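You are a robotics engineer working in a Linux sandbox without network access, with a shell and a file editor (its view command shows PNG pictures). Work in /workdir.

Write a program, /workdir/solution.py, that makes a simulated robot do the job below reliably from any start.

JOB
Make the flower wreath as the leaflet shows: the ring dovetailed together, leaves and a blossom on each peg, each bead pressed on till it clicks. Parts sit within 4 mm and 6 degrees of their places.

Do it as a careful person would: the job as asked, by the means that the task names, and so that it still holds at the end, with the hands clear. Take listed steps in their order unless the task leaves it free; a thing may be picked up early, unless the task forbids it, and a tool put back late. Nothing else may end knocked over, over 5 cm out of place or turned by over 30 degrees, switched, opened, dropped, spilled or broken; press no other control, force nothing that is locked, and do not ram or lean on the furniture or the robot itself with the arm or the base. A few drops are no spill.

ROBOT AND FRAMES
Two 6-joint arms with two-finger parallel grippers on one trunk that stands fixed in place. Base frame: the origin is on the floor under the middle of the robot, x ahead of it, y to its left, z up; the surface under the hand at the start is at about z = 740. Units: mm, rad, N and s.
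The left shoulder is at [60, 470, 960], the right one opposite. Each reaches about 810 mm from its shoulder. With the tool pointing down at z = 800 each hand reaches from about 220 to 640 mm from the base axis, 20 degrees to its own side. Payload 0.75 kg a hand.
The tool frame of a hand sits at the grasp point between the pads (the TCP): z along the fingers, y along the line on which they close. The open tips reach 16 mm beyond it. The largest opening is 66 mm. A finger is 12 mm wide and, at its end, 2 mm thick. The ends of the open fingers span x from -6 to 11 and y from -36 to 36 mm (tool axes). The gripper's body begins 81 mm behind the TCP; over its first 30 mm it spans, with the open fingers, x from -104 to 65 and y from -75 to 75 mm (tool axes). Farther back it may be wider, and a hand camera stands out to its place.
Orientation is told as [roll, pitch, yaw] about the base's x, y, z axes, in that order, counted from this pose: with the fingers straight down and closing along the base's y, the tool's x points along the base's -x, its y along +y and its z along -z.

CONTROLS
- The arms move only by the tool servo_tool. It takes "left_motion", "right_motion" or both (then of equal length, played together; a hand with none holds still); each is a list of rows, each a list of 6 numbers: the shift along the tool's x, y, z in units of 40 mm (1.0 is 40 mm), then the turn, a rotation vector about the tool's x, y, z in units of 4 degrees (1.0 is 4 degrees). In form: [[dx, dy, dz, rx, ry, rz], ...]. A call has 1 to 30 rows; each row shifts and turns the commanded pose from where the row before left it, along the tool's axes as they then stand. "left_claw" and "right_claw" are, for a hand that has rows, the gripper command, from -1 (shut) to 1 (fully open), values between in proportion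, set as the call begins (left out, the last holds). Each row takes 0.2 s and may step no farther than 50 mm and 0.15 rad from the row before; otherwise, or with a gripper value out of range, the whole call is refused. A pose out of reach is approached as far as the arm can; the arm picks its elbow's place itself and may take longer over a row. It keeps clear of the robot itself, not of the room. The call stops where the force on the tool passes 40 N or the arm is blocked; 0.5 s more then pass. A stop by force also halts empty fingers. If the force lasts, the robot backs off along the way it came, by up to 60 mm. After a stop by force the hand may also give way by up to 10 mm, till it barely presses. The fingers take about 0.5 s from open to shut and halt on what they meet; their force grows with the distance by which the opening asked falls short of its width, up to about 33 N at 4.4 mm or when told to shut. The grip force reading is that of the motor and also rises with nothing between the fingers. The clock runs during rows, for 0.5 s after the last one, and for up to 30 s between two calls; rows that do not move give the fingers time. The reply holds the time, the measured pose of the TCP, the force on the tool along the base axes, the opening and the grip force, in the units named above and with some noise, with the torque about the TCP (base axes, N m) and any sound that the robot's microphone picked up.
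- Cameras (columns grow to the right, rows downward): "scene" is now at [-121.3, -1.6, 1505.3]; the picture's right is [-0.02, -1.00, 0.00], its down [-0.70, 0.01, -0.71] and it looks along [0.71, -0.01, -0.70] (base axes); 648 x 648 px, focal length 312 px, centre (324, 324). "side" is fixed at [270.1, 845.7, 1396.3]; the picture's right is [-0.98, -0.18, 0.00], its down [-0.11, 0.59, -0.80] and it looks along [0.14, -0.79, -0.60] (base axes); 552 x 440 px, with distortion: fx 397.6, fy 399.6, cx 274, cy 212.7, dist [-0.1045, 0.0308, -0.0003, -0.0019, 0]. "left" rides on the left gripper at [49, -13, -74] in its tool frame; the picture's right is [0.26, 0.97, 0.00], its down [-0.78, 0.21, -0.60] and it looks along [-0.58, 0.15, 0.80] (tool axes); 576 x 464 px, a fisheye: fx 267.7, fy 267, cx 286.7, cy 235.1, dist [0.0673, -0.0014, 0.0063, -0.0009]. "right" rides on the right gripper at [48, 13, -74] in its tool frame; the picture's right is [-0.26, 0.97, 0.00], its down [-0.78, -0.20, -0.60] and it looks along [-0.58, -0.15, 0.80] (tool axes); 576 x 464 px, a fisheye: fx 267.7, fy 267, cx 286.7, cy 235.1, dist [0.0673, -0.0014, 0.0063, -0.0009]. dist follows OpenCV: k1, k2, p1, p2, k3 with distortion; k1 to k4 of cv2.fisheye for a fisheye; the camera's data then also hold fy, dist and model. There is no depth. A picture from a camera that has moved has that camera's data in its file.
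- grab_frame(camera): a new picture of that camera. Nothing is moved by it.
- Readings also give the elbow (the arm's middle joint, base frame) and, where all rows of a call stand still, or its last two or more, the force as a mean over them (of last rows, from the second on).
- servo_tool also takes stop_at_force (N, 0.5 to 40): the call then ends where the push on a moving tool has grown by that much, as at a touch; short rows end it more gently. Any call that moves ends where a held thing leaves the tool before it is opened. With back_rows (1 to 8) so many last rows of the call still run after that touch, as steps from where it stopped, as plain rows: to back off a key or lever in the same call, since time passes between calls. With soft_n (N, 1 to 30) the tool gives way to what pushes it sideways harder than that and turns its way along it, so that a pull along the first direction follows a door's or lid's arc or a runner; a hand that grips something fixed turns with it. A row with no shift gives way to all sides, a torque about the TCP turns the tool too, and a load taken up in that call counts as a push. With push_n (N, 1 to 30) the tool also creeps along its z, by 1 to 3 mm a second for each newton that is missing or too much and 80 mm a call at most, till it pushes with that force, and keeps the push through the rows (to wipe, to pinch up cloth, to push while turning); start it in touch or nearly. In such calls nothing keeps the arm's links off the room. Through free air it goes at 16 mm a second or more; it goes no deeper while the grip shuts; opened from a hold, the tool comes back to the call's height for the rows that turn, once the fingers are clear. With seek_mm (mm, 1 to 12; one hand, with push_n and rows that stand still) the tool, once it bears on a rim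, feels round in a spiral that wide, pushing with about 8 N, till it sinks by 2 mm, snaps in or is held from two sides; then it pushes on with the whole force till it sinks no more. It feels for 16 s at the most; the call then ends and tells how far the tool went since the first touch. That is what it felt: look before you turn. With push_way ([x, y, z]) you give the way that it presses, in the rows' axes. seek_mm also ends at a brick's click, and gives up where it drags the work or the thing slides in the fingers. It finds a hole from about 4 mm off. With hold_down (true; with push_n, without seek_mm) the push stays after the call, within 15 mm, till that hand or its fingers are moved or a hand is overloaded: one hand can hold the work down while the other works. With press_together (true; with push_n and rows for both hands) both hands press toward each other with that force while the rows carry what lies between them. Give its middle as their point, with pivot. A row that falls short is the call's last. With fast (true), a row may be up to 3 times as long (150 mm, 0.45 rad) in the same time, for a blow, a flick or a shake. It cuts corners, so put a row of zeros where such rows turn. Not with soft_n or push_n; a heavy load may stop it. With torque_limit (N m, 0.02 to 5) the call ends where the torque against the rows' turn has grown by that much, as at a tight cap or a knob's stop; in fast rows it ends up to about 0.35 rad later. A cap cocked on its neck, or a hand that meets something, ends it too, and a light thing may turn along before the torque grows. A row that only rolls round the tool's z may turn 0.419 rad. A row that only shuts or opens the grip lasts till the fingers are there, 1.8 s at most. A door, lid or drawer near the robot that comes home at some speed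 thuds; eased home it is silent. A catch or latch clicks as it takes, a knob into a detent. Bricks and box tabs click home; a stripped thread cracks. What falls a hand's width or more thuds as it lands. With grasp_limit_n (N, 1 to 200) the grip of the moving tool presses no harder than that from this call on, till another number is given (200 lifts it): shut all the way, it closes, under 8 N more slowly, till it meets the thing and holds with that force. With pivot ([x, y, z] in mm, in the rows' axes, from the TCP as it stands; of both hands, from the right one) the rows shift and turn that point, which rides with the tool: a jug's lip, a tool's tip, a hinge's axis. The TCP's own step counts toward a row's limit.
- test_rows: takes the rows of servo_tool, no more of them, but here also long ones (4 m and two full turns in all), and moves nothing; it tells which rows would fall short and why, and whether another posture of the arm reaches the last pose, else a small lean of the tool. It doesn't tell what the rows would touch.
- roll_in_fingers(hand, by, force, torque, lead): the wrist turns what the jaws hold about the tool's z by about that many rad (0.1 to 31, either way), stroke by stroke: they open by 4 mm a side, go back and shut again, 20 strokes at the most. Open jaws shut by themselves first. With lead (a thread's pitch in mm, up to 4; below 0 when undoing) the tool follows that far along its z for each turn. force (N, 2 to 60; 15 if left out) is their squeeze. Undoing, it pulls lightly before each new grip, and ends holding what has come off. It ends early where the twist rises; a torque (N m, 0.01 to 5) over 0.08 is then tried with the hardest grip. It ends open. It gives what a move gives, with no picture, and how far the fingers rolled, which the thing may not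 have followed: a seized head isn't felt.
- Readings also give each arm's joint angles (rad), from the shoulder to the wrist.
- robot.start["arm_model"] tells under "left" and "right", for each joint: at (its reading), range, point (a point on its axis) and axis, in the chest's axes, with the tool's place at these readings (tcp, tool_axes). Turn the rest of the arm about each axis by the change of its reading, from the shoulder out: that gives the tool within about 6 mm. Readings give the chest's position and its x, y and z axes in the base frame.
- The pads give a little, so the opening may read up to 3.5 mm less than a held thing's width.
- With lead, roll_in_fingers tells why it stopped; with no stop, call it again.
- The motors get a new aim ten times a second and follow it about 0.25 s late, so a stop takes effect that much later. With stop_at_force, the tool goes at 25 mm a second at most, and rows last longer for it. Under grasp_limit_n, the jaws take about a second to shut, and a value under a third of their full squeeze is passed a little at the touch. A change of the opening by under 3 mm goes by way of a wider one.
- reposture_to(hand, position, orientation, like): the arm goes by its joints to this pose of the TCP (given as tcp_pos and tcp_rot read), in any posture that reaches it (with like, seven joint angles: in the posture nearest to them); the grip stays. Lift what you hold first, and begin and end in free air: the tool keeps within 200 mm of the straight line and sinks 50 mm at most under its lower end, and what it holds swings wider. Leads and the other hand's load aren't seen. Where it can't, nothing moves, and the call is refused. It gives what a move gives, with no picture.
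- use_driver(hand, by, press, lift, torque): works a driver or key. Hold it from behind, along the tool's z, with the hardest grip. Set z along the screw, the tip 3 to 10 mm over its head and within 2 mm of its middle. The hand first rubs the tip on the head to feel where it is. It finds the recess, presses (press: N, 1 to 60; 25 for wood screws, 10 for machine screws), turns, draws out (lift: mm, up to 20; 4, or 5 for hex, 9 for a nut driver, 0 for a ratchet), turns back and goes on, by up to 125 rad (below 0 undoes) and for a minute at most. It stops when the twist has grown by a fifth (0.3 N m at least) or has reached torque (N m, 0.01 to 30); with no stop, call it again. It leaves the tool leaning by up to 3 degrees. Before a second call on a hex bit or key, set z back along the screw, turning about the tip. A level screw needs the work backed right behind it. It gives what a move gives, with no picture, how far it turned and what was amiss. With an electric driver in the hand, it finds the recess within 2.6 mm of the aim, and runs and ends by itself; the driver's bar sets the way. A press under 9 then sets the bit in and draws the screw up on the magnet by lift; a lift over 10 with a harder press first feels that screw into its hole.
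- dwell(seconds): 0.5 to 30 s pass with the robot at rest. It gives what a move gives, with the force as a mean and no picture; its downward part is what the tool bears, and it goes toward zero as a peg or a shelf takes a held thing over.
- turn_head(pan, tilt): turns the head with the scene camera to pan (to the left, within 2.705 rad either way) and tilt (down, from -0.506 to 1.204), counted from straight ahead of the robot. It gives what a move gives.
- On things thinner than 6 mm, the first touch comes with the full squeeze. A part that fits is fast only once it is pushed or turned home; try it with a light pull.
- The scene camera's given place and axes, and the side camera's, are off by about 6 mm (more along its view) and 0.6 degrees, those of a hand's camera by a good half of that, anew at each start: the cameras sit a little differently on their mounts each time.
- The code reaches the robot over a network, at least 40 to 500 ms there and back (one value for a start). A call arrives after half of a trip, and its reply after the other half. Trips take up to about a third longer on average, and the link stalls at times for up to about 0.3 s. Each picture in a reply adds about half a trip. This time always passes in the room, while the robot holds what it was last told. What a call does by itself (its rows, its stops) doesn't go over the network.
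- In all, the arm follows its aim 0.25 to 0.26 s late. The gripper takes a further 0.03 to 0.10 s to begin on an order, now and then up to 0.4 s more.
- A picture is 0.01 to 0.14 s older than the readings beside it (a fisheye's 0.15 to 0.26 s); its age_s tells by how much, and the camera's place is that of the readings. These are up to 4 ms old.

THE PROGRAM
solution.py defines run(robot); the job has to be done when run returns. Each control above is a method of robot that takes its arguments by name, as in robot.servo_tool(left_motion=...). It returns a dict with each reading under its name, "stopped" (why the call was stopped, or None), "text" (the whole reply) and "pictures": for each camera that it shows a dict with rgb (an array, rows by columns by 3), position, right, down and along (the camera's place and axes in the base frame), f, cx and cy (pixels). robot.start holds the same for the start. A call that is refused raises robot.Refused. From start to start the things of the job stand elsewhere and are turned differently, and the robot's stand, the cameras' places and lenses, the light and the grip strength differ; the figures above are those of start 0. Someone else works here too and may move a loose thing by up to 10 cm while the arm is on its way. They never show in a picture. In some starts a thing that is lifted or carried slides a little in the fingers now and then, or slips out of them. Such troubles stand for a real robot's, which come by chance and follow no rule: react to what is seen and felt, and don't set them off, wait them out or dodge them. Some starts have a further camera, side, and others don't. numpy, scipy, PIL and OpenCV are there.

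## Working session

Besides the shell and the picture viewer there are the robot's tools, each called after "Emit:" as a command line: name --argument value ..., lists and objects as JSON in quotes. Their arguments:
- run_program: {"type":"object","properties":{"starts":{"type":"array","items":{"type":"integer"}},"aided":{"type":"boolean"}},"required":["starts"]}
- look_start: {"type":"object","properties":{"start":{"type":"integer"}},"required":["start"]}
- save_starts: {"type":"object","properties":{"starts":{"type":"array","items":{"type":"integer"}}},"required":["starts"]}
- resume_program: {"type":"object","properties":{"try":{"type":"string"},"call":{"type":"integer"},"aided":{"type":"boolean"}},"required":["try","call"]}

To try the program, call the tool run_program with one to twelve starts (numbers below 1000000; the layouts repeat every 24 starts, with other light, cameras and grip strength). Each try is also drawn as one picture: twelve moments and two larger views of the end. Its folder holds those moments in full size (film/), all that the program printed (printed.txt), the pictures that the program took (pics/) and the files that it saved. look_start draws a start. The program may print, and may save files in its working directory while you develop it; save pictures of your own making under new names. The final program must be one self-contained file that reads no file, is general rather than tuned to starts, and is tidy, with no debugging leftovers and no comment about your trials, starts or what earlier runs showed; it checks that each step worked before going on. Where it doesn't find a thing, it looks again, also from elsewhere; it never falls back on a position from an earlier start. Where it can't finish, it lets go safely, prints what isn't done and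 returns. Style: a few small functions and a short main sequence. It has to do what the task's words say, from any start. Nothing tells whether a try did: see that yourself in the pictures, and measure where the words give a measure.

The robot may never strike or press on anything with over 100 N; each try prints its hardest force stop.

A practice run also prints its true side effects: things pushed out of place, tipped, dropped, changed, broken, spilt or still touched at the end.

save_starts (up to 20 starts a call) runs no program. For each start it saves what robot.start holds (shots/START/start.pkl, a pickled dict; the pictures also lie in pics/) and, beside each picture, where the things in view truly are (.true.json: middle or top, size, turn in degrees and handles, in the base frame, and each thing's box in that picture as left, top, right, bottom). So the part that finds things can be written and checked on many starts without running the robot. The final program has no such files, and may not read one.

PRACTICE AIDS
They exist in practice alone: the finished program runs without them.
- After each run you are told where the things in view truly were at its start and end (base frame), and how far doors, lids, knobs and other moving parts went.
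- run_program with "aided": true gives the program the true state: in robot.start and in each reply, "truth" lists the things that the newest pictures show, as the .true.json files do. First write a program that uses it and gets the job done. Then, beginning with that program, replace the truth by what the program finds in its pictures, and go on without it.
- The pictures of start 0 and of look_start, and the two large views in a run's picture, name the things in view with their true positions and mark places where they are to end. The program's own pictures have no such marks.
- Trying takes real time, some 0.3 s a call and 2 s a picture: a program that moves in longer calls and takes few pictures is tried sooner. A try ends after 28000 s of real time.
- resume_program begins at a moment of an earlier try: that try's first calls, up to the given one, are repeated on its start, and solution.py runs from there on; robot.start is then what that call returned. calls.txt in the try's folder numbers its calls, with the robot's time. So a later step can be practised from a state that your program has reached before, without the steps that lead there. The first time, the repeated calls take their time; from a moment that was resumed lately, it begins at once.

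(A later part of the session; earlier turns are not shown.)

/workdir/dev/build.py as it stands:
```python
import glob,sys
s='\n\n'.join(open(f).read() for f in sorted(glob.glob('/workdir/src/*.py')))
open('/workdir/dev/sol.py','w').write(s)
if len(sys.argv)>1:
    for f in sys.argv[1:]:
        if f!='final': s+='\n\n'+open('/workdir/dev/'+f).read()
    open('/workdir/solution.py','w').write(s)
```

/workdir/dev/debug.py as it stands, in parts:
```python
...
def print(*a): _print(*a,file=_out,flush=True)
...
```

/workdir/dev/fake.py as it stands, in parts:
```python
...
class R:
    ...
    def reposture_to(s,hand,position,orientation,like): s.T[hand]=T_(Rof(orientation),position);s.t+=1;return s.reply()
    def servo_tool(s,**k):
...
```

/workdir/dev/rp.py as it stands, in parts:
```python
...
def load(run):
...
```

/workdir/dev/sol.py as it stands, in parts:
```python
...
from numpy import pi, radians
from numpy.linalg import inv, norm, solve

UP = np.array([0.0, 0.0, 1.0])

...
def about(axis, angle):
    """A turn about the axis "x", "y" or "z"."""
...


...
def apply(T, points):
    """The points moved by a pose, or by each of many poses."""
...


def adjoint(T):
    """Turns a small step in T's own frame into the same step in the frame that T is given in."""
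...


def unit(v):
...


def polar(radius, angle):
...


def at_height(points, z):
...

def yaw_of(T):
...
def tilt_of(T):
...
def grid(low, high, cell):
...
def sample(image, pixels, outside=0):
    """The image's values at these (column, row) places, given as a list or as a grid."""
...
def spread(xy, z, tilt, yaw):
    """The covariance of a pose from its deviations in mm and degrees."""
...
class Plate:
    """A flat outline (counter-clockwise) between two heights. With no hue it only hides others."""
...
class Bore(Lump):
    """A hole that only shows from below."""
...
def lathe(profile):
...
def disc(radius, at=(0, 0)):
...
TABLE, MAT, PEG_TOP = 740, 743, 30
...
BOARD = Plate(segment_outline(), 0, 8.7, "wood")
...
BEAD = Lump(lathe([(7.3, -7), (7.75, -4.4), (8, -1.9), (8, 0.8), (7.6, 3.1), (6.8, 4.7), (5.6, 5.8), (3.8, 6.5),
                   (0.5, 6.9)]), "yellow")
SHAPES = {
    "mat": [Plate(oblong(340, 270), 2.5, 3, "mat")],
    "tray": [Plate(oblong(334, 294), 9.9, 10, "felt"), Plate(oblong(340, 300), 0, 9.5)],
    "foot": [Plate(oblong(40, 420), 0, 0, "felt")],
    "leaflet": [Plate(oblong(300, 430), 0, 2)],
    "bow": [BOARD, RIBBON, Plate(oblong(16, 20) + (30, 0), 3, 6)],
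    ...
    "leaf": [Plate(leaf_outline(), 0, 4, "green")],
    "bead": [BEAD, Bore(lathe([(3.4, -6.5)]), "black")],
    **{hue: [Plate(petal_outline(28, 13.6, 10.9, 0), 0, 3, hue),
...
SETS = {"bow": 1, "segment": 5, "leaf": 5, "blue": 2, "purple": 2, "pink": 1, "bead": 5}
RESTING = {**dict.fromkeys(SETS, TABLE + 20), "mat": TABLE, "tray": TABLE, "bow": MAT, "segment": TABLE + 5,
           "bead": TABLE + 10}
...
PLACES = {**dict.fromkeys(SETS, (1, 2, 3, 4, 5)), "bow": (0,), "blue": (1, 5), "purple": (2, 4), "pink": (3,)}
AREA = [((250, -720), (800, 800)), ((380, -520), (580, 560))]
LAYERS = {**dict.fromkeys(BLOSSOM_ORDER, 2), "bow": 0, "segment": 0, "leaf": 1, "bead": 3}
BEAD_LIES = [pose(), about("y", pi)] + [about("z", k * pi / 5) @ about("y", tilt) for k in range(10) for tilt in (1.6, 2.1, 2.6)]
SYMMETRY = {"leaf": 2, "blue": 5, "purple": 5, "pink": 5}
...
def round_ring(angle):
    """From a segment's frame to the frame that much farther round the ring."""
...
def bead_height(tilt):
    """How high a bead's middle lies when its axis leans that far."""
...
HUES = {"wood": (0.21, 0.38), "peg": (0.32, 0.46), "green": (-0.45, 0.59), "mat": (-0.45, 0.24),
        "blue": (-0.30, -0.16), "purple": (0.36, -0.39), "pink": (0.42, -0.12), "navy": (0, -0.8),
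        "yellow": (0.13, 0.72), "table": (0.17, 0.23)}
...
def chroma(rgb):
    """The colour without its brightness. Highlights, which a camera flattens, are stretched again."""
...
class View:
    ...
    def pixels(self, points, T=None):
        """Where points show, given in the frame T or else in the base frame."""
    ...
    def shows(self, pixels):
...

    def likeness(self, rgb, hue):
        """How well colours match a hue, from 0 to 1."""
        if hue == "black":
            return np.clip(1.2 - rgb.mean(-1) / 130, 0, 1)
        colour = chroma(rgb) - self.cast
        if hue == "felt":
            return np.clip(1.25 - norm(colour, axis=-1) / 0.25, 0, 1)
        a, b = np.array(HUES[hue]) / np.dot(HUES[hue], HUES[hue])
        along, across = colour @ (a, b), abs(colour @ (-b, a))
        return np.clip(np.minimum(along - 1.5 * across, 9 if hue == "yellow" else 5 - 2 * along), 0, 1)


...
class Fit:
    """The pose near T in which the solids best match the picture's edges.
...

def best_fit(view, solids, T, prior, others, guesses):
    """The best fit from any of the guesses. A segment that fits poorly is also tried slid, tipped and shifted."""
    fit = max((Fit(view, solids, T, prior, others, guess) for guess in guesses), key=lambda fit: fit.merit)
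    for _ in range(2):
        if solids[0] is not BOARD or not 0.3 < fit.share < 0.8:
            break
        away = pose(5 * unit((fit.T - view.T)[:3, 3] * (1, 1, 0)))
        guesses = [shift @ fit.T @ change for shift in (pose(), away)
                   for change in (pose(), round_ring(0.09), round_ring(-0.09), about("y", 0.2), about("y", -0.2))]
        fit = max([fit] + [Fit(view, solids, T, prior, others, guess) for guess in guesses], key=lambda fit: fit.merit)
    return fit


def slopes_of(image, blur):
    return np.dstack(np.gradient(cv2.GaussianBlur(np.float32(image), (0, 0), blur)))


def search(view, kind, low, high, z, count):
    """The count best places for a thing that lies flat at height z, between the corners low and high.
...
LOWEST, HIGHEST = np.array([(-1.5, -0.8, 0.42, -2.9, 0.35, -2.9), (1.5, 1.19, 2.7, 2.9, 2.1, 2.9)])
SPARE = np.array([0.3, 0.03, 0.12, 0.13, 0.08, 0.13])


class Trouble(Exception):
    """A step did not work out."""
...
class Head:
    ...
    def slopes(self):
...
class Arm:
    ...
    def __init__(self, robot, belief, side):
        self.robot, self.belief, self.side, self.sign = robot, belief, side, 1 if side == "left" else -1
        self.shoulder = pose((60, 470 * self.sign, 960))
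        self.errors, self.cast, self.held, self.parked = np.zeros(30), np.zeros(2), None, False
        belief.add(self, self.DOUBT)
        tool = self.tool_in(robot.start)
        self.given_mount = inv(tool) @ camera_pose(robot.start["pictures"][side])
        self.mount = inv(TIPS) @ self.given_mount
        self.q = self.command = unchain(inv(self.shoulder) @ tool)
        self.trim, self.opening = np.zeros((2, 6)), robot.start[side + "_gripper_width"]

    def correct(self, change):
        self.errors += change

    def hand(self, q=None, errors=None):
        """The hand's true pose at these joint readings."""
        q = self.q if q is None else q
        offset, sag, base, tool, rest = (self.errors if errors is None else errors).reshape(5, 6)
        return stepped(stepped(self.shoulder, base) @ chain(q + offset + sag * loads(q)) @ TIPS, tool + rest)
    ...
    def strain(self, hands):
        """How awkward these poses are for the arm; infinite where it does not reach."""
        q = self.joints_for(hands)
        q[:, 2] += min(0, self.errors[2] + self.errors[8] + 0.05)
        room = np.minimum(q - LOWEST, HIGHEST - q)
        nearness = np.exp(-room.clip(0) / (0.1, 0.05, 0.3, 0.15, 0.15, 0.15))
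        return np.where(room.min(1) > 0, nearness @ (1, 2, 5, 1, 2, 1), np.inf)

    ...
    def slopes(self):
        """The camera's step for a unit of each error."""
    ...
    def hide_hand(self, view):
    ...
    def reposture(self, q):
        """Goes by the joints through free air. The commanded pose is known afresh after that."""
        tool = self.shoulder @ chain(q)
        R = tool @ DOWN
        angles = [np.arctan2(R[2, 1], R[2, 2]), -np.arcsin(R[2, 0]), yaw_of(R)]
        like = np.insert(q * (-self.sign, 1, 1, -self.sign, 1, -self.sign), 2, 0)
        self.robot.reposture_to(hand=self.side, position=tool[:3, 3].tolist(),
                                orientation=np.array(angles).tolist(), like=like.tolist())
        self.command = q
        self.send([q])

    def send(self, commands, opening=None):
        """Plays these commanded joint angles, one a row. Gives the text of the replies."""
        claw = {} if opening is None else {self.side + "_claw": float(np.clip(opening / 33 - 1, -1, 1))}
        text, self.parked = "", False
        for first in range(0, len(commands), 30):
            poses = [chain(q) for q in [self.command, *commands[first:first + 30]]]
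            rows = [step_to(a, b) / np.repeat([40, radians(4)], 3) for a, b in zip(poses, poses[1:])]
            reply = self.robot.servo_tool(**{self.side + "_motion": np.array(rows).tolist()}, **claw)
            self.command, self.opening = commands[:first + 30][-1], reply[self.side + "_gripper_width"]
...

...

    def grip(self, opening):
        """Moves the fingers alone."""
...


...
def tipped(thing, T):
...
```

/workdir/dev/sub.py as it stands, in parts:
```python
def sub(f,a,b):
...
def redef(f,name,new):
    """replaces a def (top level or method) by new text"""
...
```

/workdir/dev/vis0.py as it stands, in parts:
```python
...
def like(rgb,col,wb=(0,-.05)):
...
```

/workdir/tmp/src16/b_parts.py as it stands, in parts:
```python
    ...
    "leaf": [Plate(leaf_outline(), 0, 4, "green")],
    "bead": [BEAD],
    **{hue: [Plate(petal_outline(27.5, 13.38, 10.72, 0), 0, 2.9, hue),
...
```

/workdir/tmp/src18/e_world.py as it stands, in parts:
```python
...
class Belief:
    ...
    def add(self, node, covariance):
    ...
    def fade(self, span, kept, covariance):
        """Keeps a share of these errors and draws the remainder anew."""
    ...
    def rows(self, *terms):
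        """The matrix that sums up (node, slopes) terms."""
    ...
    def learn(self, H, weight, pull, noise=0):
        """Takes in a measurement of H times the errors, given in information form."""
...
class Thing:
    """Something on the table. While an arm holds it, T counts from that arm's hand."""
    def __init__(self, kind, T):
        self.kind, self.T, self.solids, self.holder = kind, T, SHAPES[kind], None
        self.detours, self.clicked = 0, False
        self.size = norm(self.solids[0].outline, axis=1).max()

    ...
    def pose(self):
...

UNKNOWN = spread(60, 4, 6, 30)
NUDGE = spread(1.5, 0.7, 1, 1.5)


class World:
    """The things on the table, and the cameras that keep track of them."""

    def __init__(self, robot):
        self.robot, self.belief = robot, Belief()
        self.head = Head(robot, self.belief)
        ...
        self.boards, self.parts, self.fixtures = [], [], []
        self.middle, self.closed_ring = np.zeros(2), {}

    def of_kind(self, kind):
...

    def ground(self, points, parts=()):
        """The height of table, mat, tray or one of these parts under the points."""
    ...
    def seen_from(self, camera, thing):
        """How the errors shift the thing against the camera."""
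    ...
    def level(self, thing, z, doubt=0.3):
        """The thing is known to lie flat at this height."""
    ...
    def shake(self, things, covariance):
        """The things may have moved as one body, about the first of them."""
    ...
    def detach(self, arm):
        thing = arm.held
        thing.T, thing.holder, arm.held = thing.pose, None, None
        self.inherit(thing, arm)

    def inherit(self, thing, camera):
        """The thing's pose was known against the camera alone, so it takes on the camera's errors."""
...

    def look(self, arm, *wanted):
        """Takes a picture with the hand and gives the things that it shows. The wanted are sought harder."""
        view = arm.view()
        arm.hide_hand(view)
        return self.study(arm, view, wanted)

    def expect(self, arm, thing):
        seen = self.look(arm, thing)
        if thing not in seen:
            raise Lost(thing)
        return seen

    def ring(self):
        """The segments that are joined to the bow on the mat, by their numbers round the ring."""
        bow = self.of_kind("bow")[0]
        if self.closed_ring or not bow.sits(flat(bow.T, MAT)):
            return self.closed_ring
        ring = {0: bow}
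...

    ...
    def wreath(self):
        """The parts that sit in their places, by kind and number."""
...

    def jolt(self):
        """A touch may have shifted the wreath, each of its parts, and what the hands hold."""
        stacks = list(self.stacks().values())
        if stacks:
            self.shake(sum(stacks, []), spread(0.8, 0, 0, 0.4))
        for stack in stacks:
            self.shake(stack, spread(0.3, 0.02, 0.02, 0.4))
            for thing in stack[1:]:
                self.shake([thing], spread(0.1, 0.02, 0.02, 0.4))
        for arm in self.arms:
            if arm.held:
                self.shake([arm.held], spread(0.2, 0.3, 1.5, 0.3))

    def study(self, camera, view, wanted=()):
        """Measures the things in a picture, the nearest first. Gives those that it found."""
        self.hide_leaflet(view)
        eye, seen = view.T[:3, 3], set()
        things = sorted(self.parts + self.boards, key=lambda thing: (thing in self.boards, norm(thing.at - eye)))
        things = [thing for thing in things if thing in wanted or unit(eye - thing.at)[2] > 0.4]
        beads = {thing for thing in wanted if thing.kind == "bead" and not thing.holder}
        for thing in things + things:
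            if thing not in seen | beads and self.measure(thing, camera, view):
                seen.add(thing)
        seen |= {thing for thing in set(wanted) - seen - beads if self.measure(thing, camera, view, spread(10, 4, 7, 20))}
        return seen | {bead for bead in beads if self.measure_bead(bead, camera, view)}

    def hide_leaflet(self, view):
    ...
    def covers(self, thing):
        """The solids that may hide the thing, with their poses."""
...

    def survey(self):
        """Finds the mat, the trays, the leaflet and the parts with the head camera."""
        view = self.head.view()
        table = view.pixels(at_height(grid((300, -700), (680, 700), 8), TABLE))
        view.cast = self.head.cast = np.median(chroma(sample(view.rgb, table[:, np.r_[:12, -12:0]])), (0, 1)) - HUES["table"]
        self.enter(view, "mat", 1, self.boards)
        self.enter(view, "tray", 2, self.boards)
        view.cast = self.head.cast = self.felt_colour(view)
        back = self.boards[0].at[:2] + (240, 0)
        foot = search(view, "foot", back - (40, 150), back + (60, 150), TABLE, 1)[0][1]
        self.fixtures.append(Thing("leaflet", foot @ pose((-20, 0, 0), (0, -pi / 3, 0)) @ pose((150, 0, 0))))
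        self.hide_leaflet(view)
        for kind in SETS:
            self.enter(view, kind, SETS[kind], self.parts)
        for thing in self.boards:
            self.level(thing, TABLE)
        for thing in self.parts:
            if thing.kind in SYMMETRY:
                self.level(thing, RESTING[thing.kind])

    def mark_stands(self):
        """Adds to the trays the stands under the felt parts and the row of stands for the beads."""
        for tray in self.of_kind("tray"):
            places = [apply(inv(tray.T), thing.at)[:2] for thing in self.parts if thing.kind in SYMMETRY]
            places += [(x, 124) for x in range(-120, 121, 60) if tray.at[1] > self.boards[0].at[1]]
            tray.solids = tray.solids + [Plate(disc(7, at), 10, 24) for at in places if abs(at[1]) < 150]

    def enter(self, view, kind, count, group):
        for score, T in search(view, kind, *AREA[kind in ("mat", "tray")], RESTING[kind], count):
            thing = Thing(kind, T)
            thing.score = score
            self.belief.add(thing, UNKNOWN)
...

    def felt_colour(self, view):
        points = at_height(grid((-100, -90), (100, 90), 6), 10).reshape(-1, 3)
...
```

View /workdir/tmp/m.png

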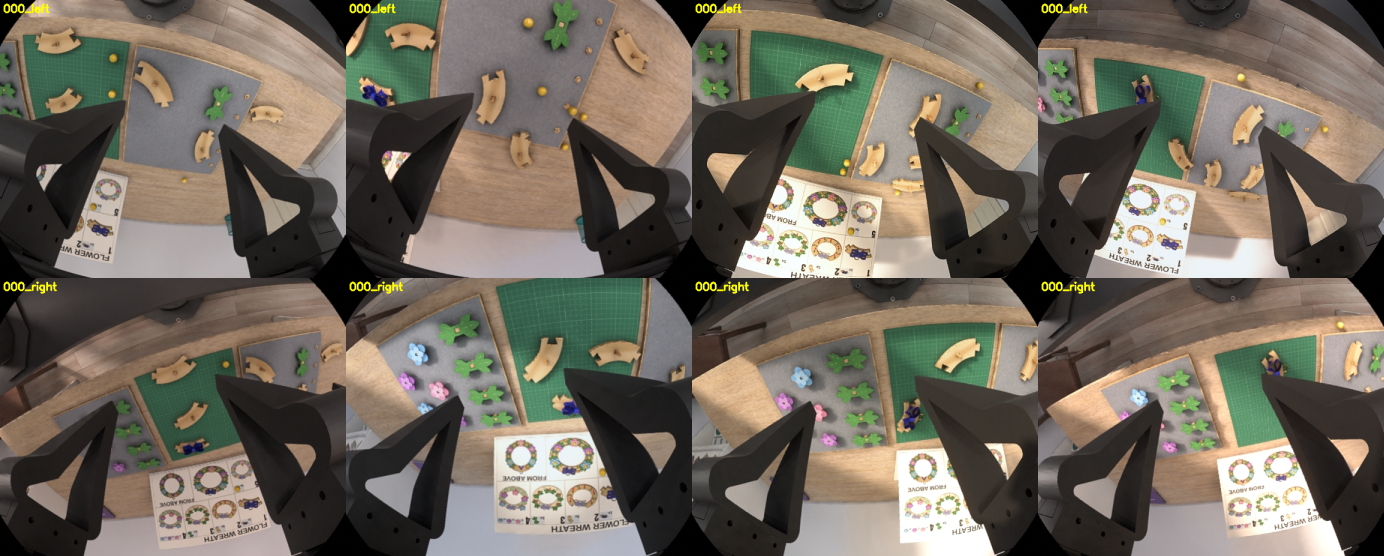

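```bash
cd /workdir && rm -rf tmp/src19 && cp -r src tmp/src19 && cat > dev/e1.py <<'E'
from sub import *
sub('a','from numpy.linalg import inv, norm, solve\n','from numpy.linalg import inv, norm, solve\nfrom scipy.optimize import linear_sum_assignment\n')
# ---- parts
redef('b','Bore','')
sub('b','"bead": [BEAD, Bore(lathe([(3.4, -6.5)]), "black")],','"bead": [BEAD],')
sub('b','''BEAD_LIES = [pose(), about("y", pi)] + [about("z", k * pi / 5) @ about("y", tilt) for k in range(10) for tilt in (1.6, 2.1, 2.6)]''',
'''BEAD_LIES = np.array([pose(), about("y", pi)] + [about("z", k * pi / 15) @ about("y", tilt)
                                                 for k in range(30) for tilt in radians([82, 115, 148])])''')
sub('b','AREA = [((250, -720), (800, 800)), ((380, -520), (580, 560))]','PARTS_AREA, BOARDS_AREA = np.array([((250, -720), (800, 800)), ((380, -520), (580, 560))])')
# ---- vision
sub('c','''def slopes_of(image, blur):''','''def bead_misfits(view, at):
    """For each way that a bead can lie, how badly its outline and its dark bore match the picture."""
    ways, run = polar(1, np.arange(48) * pi / 24), np.arange(4, 15, 0.1)
    scale, centre = view.focal[0] / norm(at - view.T[:3, 3]), view.pixels(at[None])[0]
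    red, _, blue = sample(view.rgb, centre + scale * ways[:, None] * run[:, None]).transpose(2, 0, 1)
    yellow = (red - blue) / (red + blue + 8)
    inner, edge = np.median(yellow[:, :25]), np.full(48, 40)
    for _ in range(2):
        outer = np.minimum(yellow[range(48), edge + 18], inner - 0.2).clip(0)
        edge = np.cumsum((yellow[:, :90] > (inner + outer[:, None]) / 2) - 0.3, 1).argmax(1)
    lies = pose(at) @ BEAD_LIES
    outlines = (view.pixels(apply(lies, BEAD.points)) - centre) / scale
    misses = ((ways * run[edge, None]) @ ways.T).max(0) - (outlines @ ways.T).max(1)
    shifts = misses @ ways / 24
    bore, rim = (sample(view.rgb, view.pixels(apply(lies, at_height(disc(radius), z))) + scale * shifts[:, None])[..., 0]
                 for radius, z in ((1.8, -6.3), (5.6, -7)))
    brightness = bore.mean(1) / (np.percentile(rim, 30, axis=1) + 1e-3)
    facing = np.clip(3 * lies[:, :3, 2] @ unit(at - view.T[:3, 3]) - 0.5, 0, 1)
    return (misses - shifts @ ways.T).std(1) + facing * np.clip(brightness - 0.85, -0.3, 0.15)


def slopes_of(image, blur):''')
sub('c','''    def likeness(self, rgb, hue):''','''    def shown_share(self, solid, T):
        return self.shows(self.pixels(at_height(solid.rim, 0), T)).mean()

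    def likeness(self, rgb, hue):''')
# ---- arms
redef('d','Lost','')
sub('d','''SPARE = np.array([0.3, 0.03, 0.12, 0.13, 0.08, 0.13])''','''SPARE = np.array([0.3, 0.03, 0.12, 0.13, 0.08, 0.13])
STIFFNESS = np.array([43, 265, 227, 78, 37, 10]) * 1e3  # N mm per rad
HOUSING_ENDS, BODY_FRONT = np.array([(-112, 0, -115), (75, 0, -90)]), 182''')
sub('d','''        return np.where(room.min(1) > 0, nearness''','''        clear = apply(hands, HOUSING_ENDS)[..., 0].min(1) > BODY_FRONT
        return np.where(clear & (room.min(1) > 0), nearness''')
sub('d','''        self.trim, self.opening = np.zeros((2, 6)), robot.start[side + "_gripper_width"]
''','''        self.trim, self.opening = np.zeros((2, 6)), robot.start[side + "_gripper_width"]
        belief.learn(belief.rows((self, adjoint(self.mount) @ self.slopes())), inv(spread(14, 14, 9, 9)), np.zeros(6))

    def call(self, control, **arguments):
        try:
            return getattr(self.robot, control)(**arguments)
        except self.robot.Refused as refusal:
            raise Trouble(f"the {self.side} arm refuses: {refusal}") from None
''')
sub('d','''        self.robot.reposture_to(hand=self.side, position=tool[:3, 3].tolist(),
                                orientation=np.array(angles).tolist(), like=like.tolist())''','''        self.call("reposture_to", hand=self.side, position=tool[:3, 3].tolist(),
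                  orientation=np.array(angles).tolist(), like=like.tolist())''')
sub('d','self.robot.servo_tool(**{','self.call("servo_tool", **{')
sub('d','''    def grip(self, opening):''','''    def lead_per_newton(self):
        """How far each joint's command must lead for the hand to press straight down with 1 N."""
        levers = [self.hand(self.q + change)[2, 3] - self.hand()[2, 3] for change in 1e-3 * np.eye(6)]
        return -1e3 * np.array(levers) / STIFFNESS

    def grip(self, opening):''')
# ---- world
sub('e','''        self.detours, self.clicked = 0, False
''','''        self.detours, self.failures, self.clicked, self.misfits = 0, 0, False, []
''')
sub('e','''        self.middle, self.closed_ring = np.zeros(2), {}
''','''        self.middle, self.wreath, self.lost = np.zeros(2), {}, set()
''')
sub('e','''UNKNOWN = spread(60, 4, 6, 30)
NUDGE = spread(1.5, 0.7, 1, 1.5)
''','''NUDGE, SHOVE = spread(1.5, 0.7, 1, 1.5), spread(10, 4, 7, 20)
''')
sub('e','''    """The things on the table, and the cameras that keep track of them."""''','''    """The things on the table, and the cameras that keep track of them.

    wreath holds the parts that sit in their places, by kind and number round the ring.
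    """''')
redef('e','spot','''
    def enter(self, kind, T, camera):
        """Adds a thing that the camera shows about at T."""
        thing = Thing(kind, T)
        (self.parts if kind in SETS else self.boards).append(thing)
        self.belief.add(thing, spread(60, 10, 8, 30))
        sight = unit(apply(inv(T), camera.eye()[:3, 3]))
        blur = spread(2, 2, 90, 4)
        blur[:3, :3] += np.outer(sight, sight) * (25 if kind in SETS else 1e4)
        self.belief.learn(self.seen_from(camera, thing), inv(blur), np.zeros(6))
        return thing
''')
sub('e','''        thing.T, thing.holder, arm.held = thing.pose, None, None
''','''        thing.T, thing.holder, thing.misfits, arm.held = thing.pose, None, [], None
''')
redef('e','look','''
    def look(self, arm, *wanted):
        """Takes a picture with the hand and gives the things that it shows. The wanted are sought harder."""
        view = arm.view()
        arm.hide_hand(view)
        self.hide_leaflet(view)
        return self.study(arm, view, wanted)
''')
redef('e','expect','''
    def expect(self, arm, thing):
        seen = self.look(arm, thing)
        if thing not in seen:
            self.miss(thing)
        return seen

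    def miss(self, thing):
        self.lost.add(thing)
        raise Trouble(f"the {thing.kind} does not show where it was")
''')
redef('e','ring','''
    def ring(self):
        return {k: thing for (kind, k), thing in self.wreath.items() if LAYERS[kind] == 0}
''')
redef('e','stacks','''
    def stack(self, k):
        """Segment number k and the parts that sit on it, from below."""
        return [thing for (_, j), thing in self.wreath.items() if j == k]
''')
redef('e','wreath','''
    def loose(self):
        return [thing for thing in self.parts if thing not in self.wreath.values()]

    def lacking(self):
        """The kinds of which too few are known. What can never be grasped does not count."""
        return {kind for kind in SETS if sum(thing.failures < 4 for thing in self.of_kind(kind)) < SETS[kind]}
''')
redef('e','jolt','''
    def jolt(self):
        """A touch may have shifted the wreath, each of its parts, and what the hands hold."""
        if self.wreath:
            self.shake(list(self.wreath.values()), spread(0.8, 0, 0, 0.4))
        for stack in map(self.stack, self.ring()):
            self.shake(stack, spread(0.3, 0.02, 0.02, 0.4) / len(stack) ** 2)
            for thing in stack[1:]:
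                self.shake([thing], spread(0.07, 0.02, 0.02, 0.3 if thing.kind == "leaf" else 1))
        for arm in self.arms:
            if arm.held:
                self.shake([arm.held], spread(0.2, 0.3, 1.5, 0.3))

    def unsettle(self, thing, covariance):
        """The thing has moved. If it is a part of the wreath, then most likely the whole wreath has."""
        if thing in self.wreath.values():
            locked = LAYERS[thing.kind] < 2
            self.shake(sorted(self.wreath.values(), key=lambda part: part is not thing),
                       covariance * (1, 1, 0, 0, 0, locked))
            covariance = NUDGE / 10 + covariance * (0, 0, 0.3, 0.3, 0.3, not locked)
        self.shake([thing], covariance)
''')
redef('e','study','''
    def study(self, arm, view, wanted=()):
        """Measures the things in a picture, the nearest first, and seeks lacking ones. Gives those found."""
        eye, seen = view.T[:3, 3], set()
        things = sorted(self.parts + self.boards, key=lambda thing: (thing in self.boards, norm(thing.at - eye)))
        things = [thing for thing in things if thing in wanted or unit(eye - thing.at)[2] > 0.4]
        beads = {thing for thing in wanted if thing.kind == "bead" and not thing.holder}
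        for thing in things + things:
            if thing not in seen | beads and self.measure(thing, arm, view):
                seen.add(thing)
        built = [thing for thing in things if thing in self.wreath.values() and thing.kind != "bead"]
        for thing in (*wanted, *built[:3]):
            if thing not in seen | beads and (thing in wanted or seen.isdisjoint(built)):
                seen |= {thing} if self.measure(thing, arm, view, SHOVE) else set()
        seen |= {bead for bead in beads if self.measure_bead(bead, arm, view)}
        self.lost -= seen
        return seen | (set() if arm.held else self.discover(arm, view))
''')
redef('e','measure','''
    def guesses(self, thing, view, reach):
        """Poses from which to seek a thing that may be this far from its estimate."""
        T, twins = thing.pose, [other.at for other in self.of_kind(thing.kind) if other is not thing]
        found = [None]
        if reach > 7 and view.shown_share(thing.solids[0], T) > 0.5:
            found += [guess for score, guess in search(view, thing.kind, T[:2, 3] - reach, T[:2, 3] + reach, T[2, 3], 2)
                      if score > 0.2 and all(norm(at - guess[:3, 3]) > 12 for at in twins)]
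        if reach > 7 and thing.holder:
            found += [thing.holder.hand() @ pose((0, 0, slide), (0, swing, 0)) @ thing.T
                      for slide in (0, 4) for swing in np.arange(-0.6, 0.7, 0.12)]
        if thing.kind == "bead":
            return [None] + [pose(guess[:3, 3] - T[:3, 3]) @ T for guess in found[1:]]
        return found

    def measure(self, thing, arm, view, slack=None):
        """Fits the thing to the picture and learns from that. slack is how far it may have moved."""
        view.T, T = arm.eye(), thing.pose
        shown = view.shown_share(thing.solids[0], T)
        if shown < 0.15:
            return False
        H = self.seen_from(arm, thing)
        doubt = H @ self.belief.P @ H.T + (0 if slack is None else slack)
        reach = 2.5 * np.sqrt(doubt[0, 0] + doubt[1, 1])
        twin = min((norm(other.at - T[:3, 3]) for other in self.of_kind(thing.kind) if other is not thing), default=1e3)
        if reach > 7 and slack is None and (shown < 0.5 or twin < 1.3 * reach):
            return False
        fit = best_fit(view, thing.solids, T, doubt + NUDGE, self.covers(thing), self.guesses(thing, view, reach),
                       thorough=slack is not None)
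        if fit.hits < 18 or fit.share < (0.45 if thing.kind in ("mat", "tray", "bead") else 0.68 if reach > 7 else 0.6):
            return False
        noise = spread(1.5, 3, 0.7, 0.4) if thing in self.boards else spread(0.15, 0.25, 0.4, 0.15)
        if thing.kind == "bead":
            sight = apply(inv(T), view.T[:3, 3]) / 5
            noise = spread(0.3, 0.3, 60, 60) + np.pad(np.outer(sight, sight), (0, 3))
        surprise = fit.step @ fit.weight @ solve(np.eye(6) + (doubt + noise) @ fit.weight, fit.step)
        if slack is not None or surprise > 30:
            self.unsettle(thing, NUDGE if slack is None else slack)
        self.belief.learn(H, fit.weight, fit.pull, noise)
        return True
''')
redef('e','measure_bead','''
    def measure_bead(self, bead, arm, view):
        """Finds a loose bead afresh, and which way up it lies. What it rests on gives its height."""
        view.T, at = arm.eye(), bead.at
        eye, twins = view.T[:3, 3], [other.at for other in self.of_kind("bead") if other is not bead]
        places = [T[:3, 3] for score, T in search(view, "bead", at[:2] - 30, at[:2] + 30, at[2], 3) if score > 0.4
                  and all(norm(twin - T[:3, 3]) > min(10, norm(at - T[:3, 3])) for twin in twins)]
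        if not places:
            return False
        at = min(places, key=lambda place: norm(place - at))
        if unit(eye - at)[2] > 0.8 and norm(eye - at) < 175 and view.shown_share(BEAD, pose(at)) == 1:
            bead.misfits.append(bead_misfits(view, at) + 0.09 * (tilt_of(BEAD_LIES) > 0))
        lie = BEAD_LIES[np.mean(bead.misfits, 0).argmin() if bead.misfits else 0]
        fit = Fit(view, [BEAD], pose(at) @ lie, spread(4, 4, 1, 1), self.covers(bead), pose(at) @ lie)
        if fit.hits < 16:
            return False
        at, flats = fit.T[:3, 3], [part for part in self.parts if not part.holder]
        for _ in range(2):
            height = self.ground(at[None], flats)[0] + bead_height(tilt_of(lie))
            at = eye + (at - eye) * (height - eye[2]) / (at - eye)[2]
        bead.T = pose(at) @ lie
        self.belief.fade(bead.span, 0, spread(0.5, 0.5, 1, 1))
        self.inherit(bead, arm)
        return True

    def sightings(self, view, low, high):
        """Gives, the clearest first, the kind and the pose of what may be a lacking part in the picture."""
        layers = {LAYERS[kind] for kind in self.lacking()}
        found = [(score, kind, T) for kind in SETS if LAYERS[kind] in layers
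                 for score, T in search(view, kind, low, high, RESTING[kind], SETS[kind] + 2)]
        for score, kind, T in sorted(found, key=lambda one: -one[0]):
            if score > (0.36 if LAYERS[kind] == 0 else 0.45) and kind in self.lacking() and self.is_new(kind, T, view):
                yield kind, T

    def is_new(self, kind, T, view):
        """Whether no known part of that shape lies on the line of sight to T."""
        eye, gap = view.T[:3, 3], 0.65 * np.ptp(SHAPES[kind][0].outline, axis=0).min()
        return all(norm(np.cross(other.at - eye, unit(T[:3, 3] - eye))) > gap
                   for other in self.parts if LAYERS[other.kind] == LAYERS[kind])

    def discover(self, arm, view):
        """Enters the lacking parts whose outlines the picture shows beyond doubt. Gives them."""
        view.T, new = arm.eye(), set()
        eye = view.T[:3, 3]
        for kind, T in self.sightings(view, *np.clip([eye[:2] - 250, eye[:2] + 250], *PARTS_AREA)):
            if unit(eye - T[:3, 3])[2] > 0.6 and view.shown_share(SHAPES[kind][0], T) > 0.7:
                prior = spread(3, 3, 1, 1) if kind == "bead" else spread(8, 10, 8, 8)
                fit = best_fit(view, SHAPES[kind], T, prior, self.covers(Thing(kind, T)), [None, T], thorough=True)
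                if fit.share > 0.72 and fit.hits > 25 and self.is_new(kind, fit.T, view):
                    thing = self.enter(kind, fit.T, arm)
                    (self.measure_bead if kind == "bead" else self.measure)(thing, arm, view)
                    new.add(thing)
        return new
''')
redef('e','survey','''
    def survey(self):
        """Finds the mat, the trays and the leaflet with the head camera."""
        view = self.head.view()
        table = view.pixels(at_height(grid((300, -700), (680, 700), 8)[:, np.r_[:12, -12:0]], TABLE))
        view.cast = np.median(chroma(sample(view.rgb, table)), (0, 1)) - HUES["table"]
        score, mat = search(view, "mat", *BOARDS_AREA, TABLE, 1)[0]
        if score < 0.4:
            raise Trouble("the head does not see the mat")
        self.level(self.enter("mat", mat, self.head), TABLE)
        for side in (1, -1):
            beside = mat[:2, 3] + (0, 310 * side)
            self.level(self.enter("tray", search(view, "tray", beside - 50, beside + 50, TABLE, 1)[0][1], self.head), TABLE)
        view.cast = self.head.cast = self.felt_colour(view)
        back = mat[:2, 3] + (240, 0)
        foot = search(view, "foot", back - (40, 150), back + (60, 150), TABLE, 1)[0][1]
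        self.fixtures.append(Thing("leaflet", foot @ pose((-20, 0, 0), (0, -pi / 3, 0)) @ pose((150, 0, 0))))
''')
redef('e','mark_stands','''
    def mark_stands(self):
        """Adds to the trays the stands, on which the felt parts lie level, and the row of stands for the beads."""
        shelved = [thing for thing in self.parts if thing.kind in SYMMETRY and abs(thing.at[2] - RESTING[thing.kind]) < 4]
        for thing in shelved:
            self.level(thing, RESTING[thing.kind])
        for tray in self.of_kind("tray"):
            places = [apply(inv(tray.T), thing.at)[:2] for thing in shelved]
            places += [(x, 124) for x in range(-120, 121, 60) if tray.at[1] > self.boards[0].at[1]]
            tray.solids = SHAPES["tray"] + [Plate(disc(7, at), 10, 24) for at in places if abs(at[1]) < 150]
''')
import re
f='/workdir/src/e_world.py';s=open(f).read()
a=s.index('    def enter(self, view, kind, count, group):');b=s.index('    def felt_colour')
open(f,'w').write(s[:a]+s[b:])
redef('c','best_fit','''
def best_fit(view, solids, T, prior, others, guesses, thorough):
    """The best fit from any guess. With thorough, a segment that fits poorly is also tried slid and tipped."""
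    fit = max((Fit(view, solids, T, prior, others, guess) for guess in guesses), key=lambda fit: fit.merit)
    for _ in range(2):
        if not (thorough and solids[0] is BOARD and 0.3 < fit.share < 0.8):
            break
        away = pose(5 * unit((fit.T - view.T)[:3, 3] * (1, 1, 0)))
        guesses = [shift @ fit.T @ change for shift in (pose(), away)
                   for change in (pose(), round_ring(0.09), round_ring(-0.09), about("y", 0.2), about("y", -0.2))]
        fit = max([fit] + [Fit(view, solids, T, prior, others, guess) for guess in guesses], key=lambda fit: fit.merit)
    return fit
''')
E
python3 dev/e1.py && python3 dev/build.py && cat > dev/a.py <<'E'
from rp import *
for r in ['17_%d'%i for i in range(12) if i!=4]+['18_%d'%i for i in(12,13,14,16,17,19)]:
    log=load(r);T={}
    th=log['snaps'][-1]['post']['things'];m=th[0][1]
    print(r,f(m),[(np.round(t[1][:2,3]-m[:2,3]).tolist(),round(np.degrees(yaw_of(t[1])))) for t in sorted([t for t in th if t[0] in('tray','leaflet')],key=lambda t:t[1][1,3])])
E
python3 dev/a.py
```

```text
17_0 (491.6 -92.4 739.9 y0.3 t0.0) [([14.0, -306.0], 0), ([303.0, -46.0], -5), ([-2.0, 300.0], 0)]
17_1 (478.5 55.0 740.0 y-0.2 t0.0) [([-11.0, -318.0], -3), ([308.0, -23.0], -2), ([1.0, 299.0], 0)]
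17_2 (492.2 114.1 740.0 y0.2 t0.1) [([-9.0, -311.0], -2), ([319.0, -15.0], 5), ([-1.0, 300.0], 0)]
17_3 (481.3 23.6 740.0 y0.4 t0.0) [([-19.0, -335.0], 1), ([318.0, -58.0], -5), ([-3.0, 300.0], 1)]
17_5 (490.4 53.3 739.9 y-0.5 t0.1) [([-9.0, -338.0], 3), ([313.0, 14.0], -2), ([3.0, 300.0], 0)]
17_6 (477.6 115.2 739.9 y0.4 t0.0) [([-19.0, -312.0], 1), ([305.0, -58.0], -5), ([-2.0, 300.0], 0)]
17_7 (476.4 -82.6 740.0 y0.0 t0.0) [([10.0, -312.0], -1), ([310.0, 24.0], -5), ([-0.0, 299.0], 0)]
17_8 (530.2 -34.6 739.8 y0.2 t0.1) [([-2.0, -334.0], 5), ([308.0, -36.0], 7), ([-2.0, 301.0], 0)]
17_9 (471.8 -2.0 739.9 y-1.3 t0.1) [([-1.0, -316.0], 1), ([311.0, -31.0], 5), ([5.0, 300.0], -1)]
17_10 (487.5 15.2 740.0 y-0.1 t0.0) [([9.0, -310.0], -1), ([299.0, -21.0], 0), ([-0.0, 301.0], 0)]
17_11 (489.5 11.1 739.8 y-0.2 t0.2) [([-6.0, -326.0], 2), ([305.0, -27.0], 2), ([1.0, 300.0], 0)]
18_12 (434.4 14.0 739.8 y-0.3 t0.0) [([1.0, -346.0], -1), ([320.0, -17.0], -5), ([0.0, 300.0], 0)]
18_13 (483.2 4.4 739.8 y-0.3 t0.1) [([-0.0, -312.0], 0), ([312.0, 69.0], -5), ([1.0, 300.0], 0)]
18_14 (492.7 -94.0 739.7 y-0.3 t0.1) [([-1.0, -299.0], 0), ([302.0, -47.0], -7), ([2.0, 299.0], 0)]
18_16 (508.7 21.0 739.8 y-0.6 t0.1) [([1.0, -319.0], 0), ([314.0, 17.0], 0), ([3.0, 300.0], -1)]
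18_17 (480.5 18.8 739.9 y0.0 t0.1) [([1.0, -349.0], 2), ([294.0, -51.0], -2), ([1.0, 300.0], 0)]
18_19 (531.4 -44.5 739.9 y-0.7 t0.1) [([-21.0, -339.0], 0), ([300.0, -1.0], 0), ([3.0, 299.0], -1)]
```

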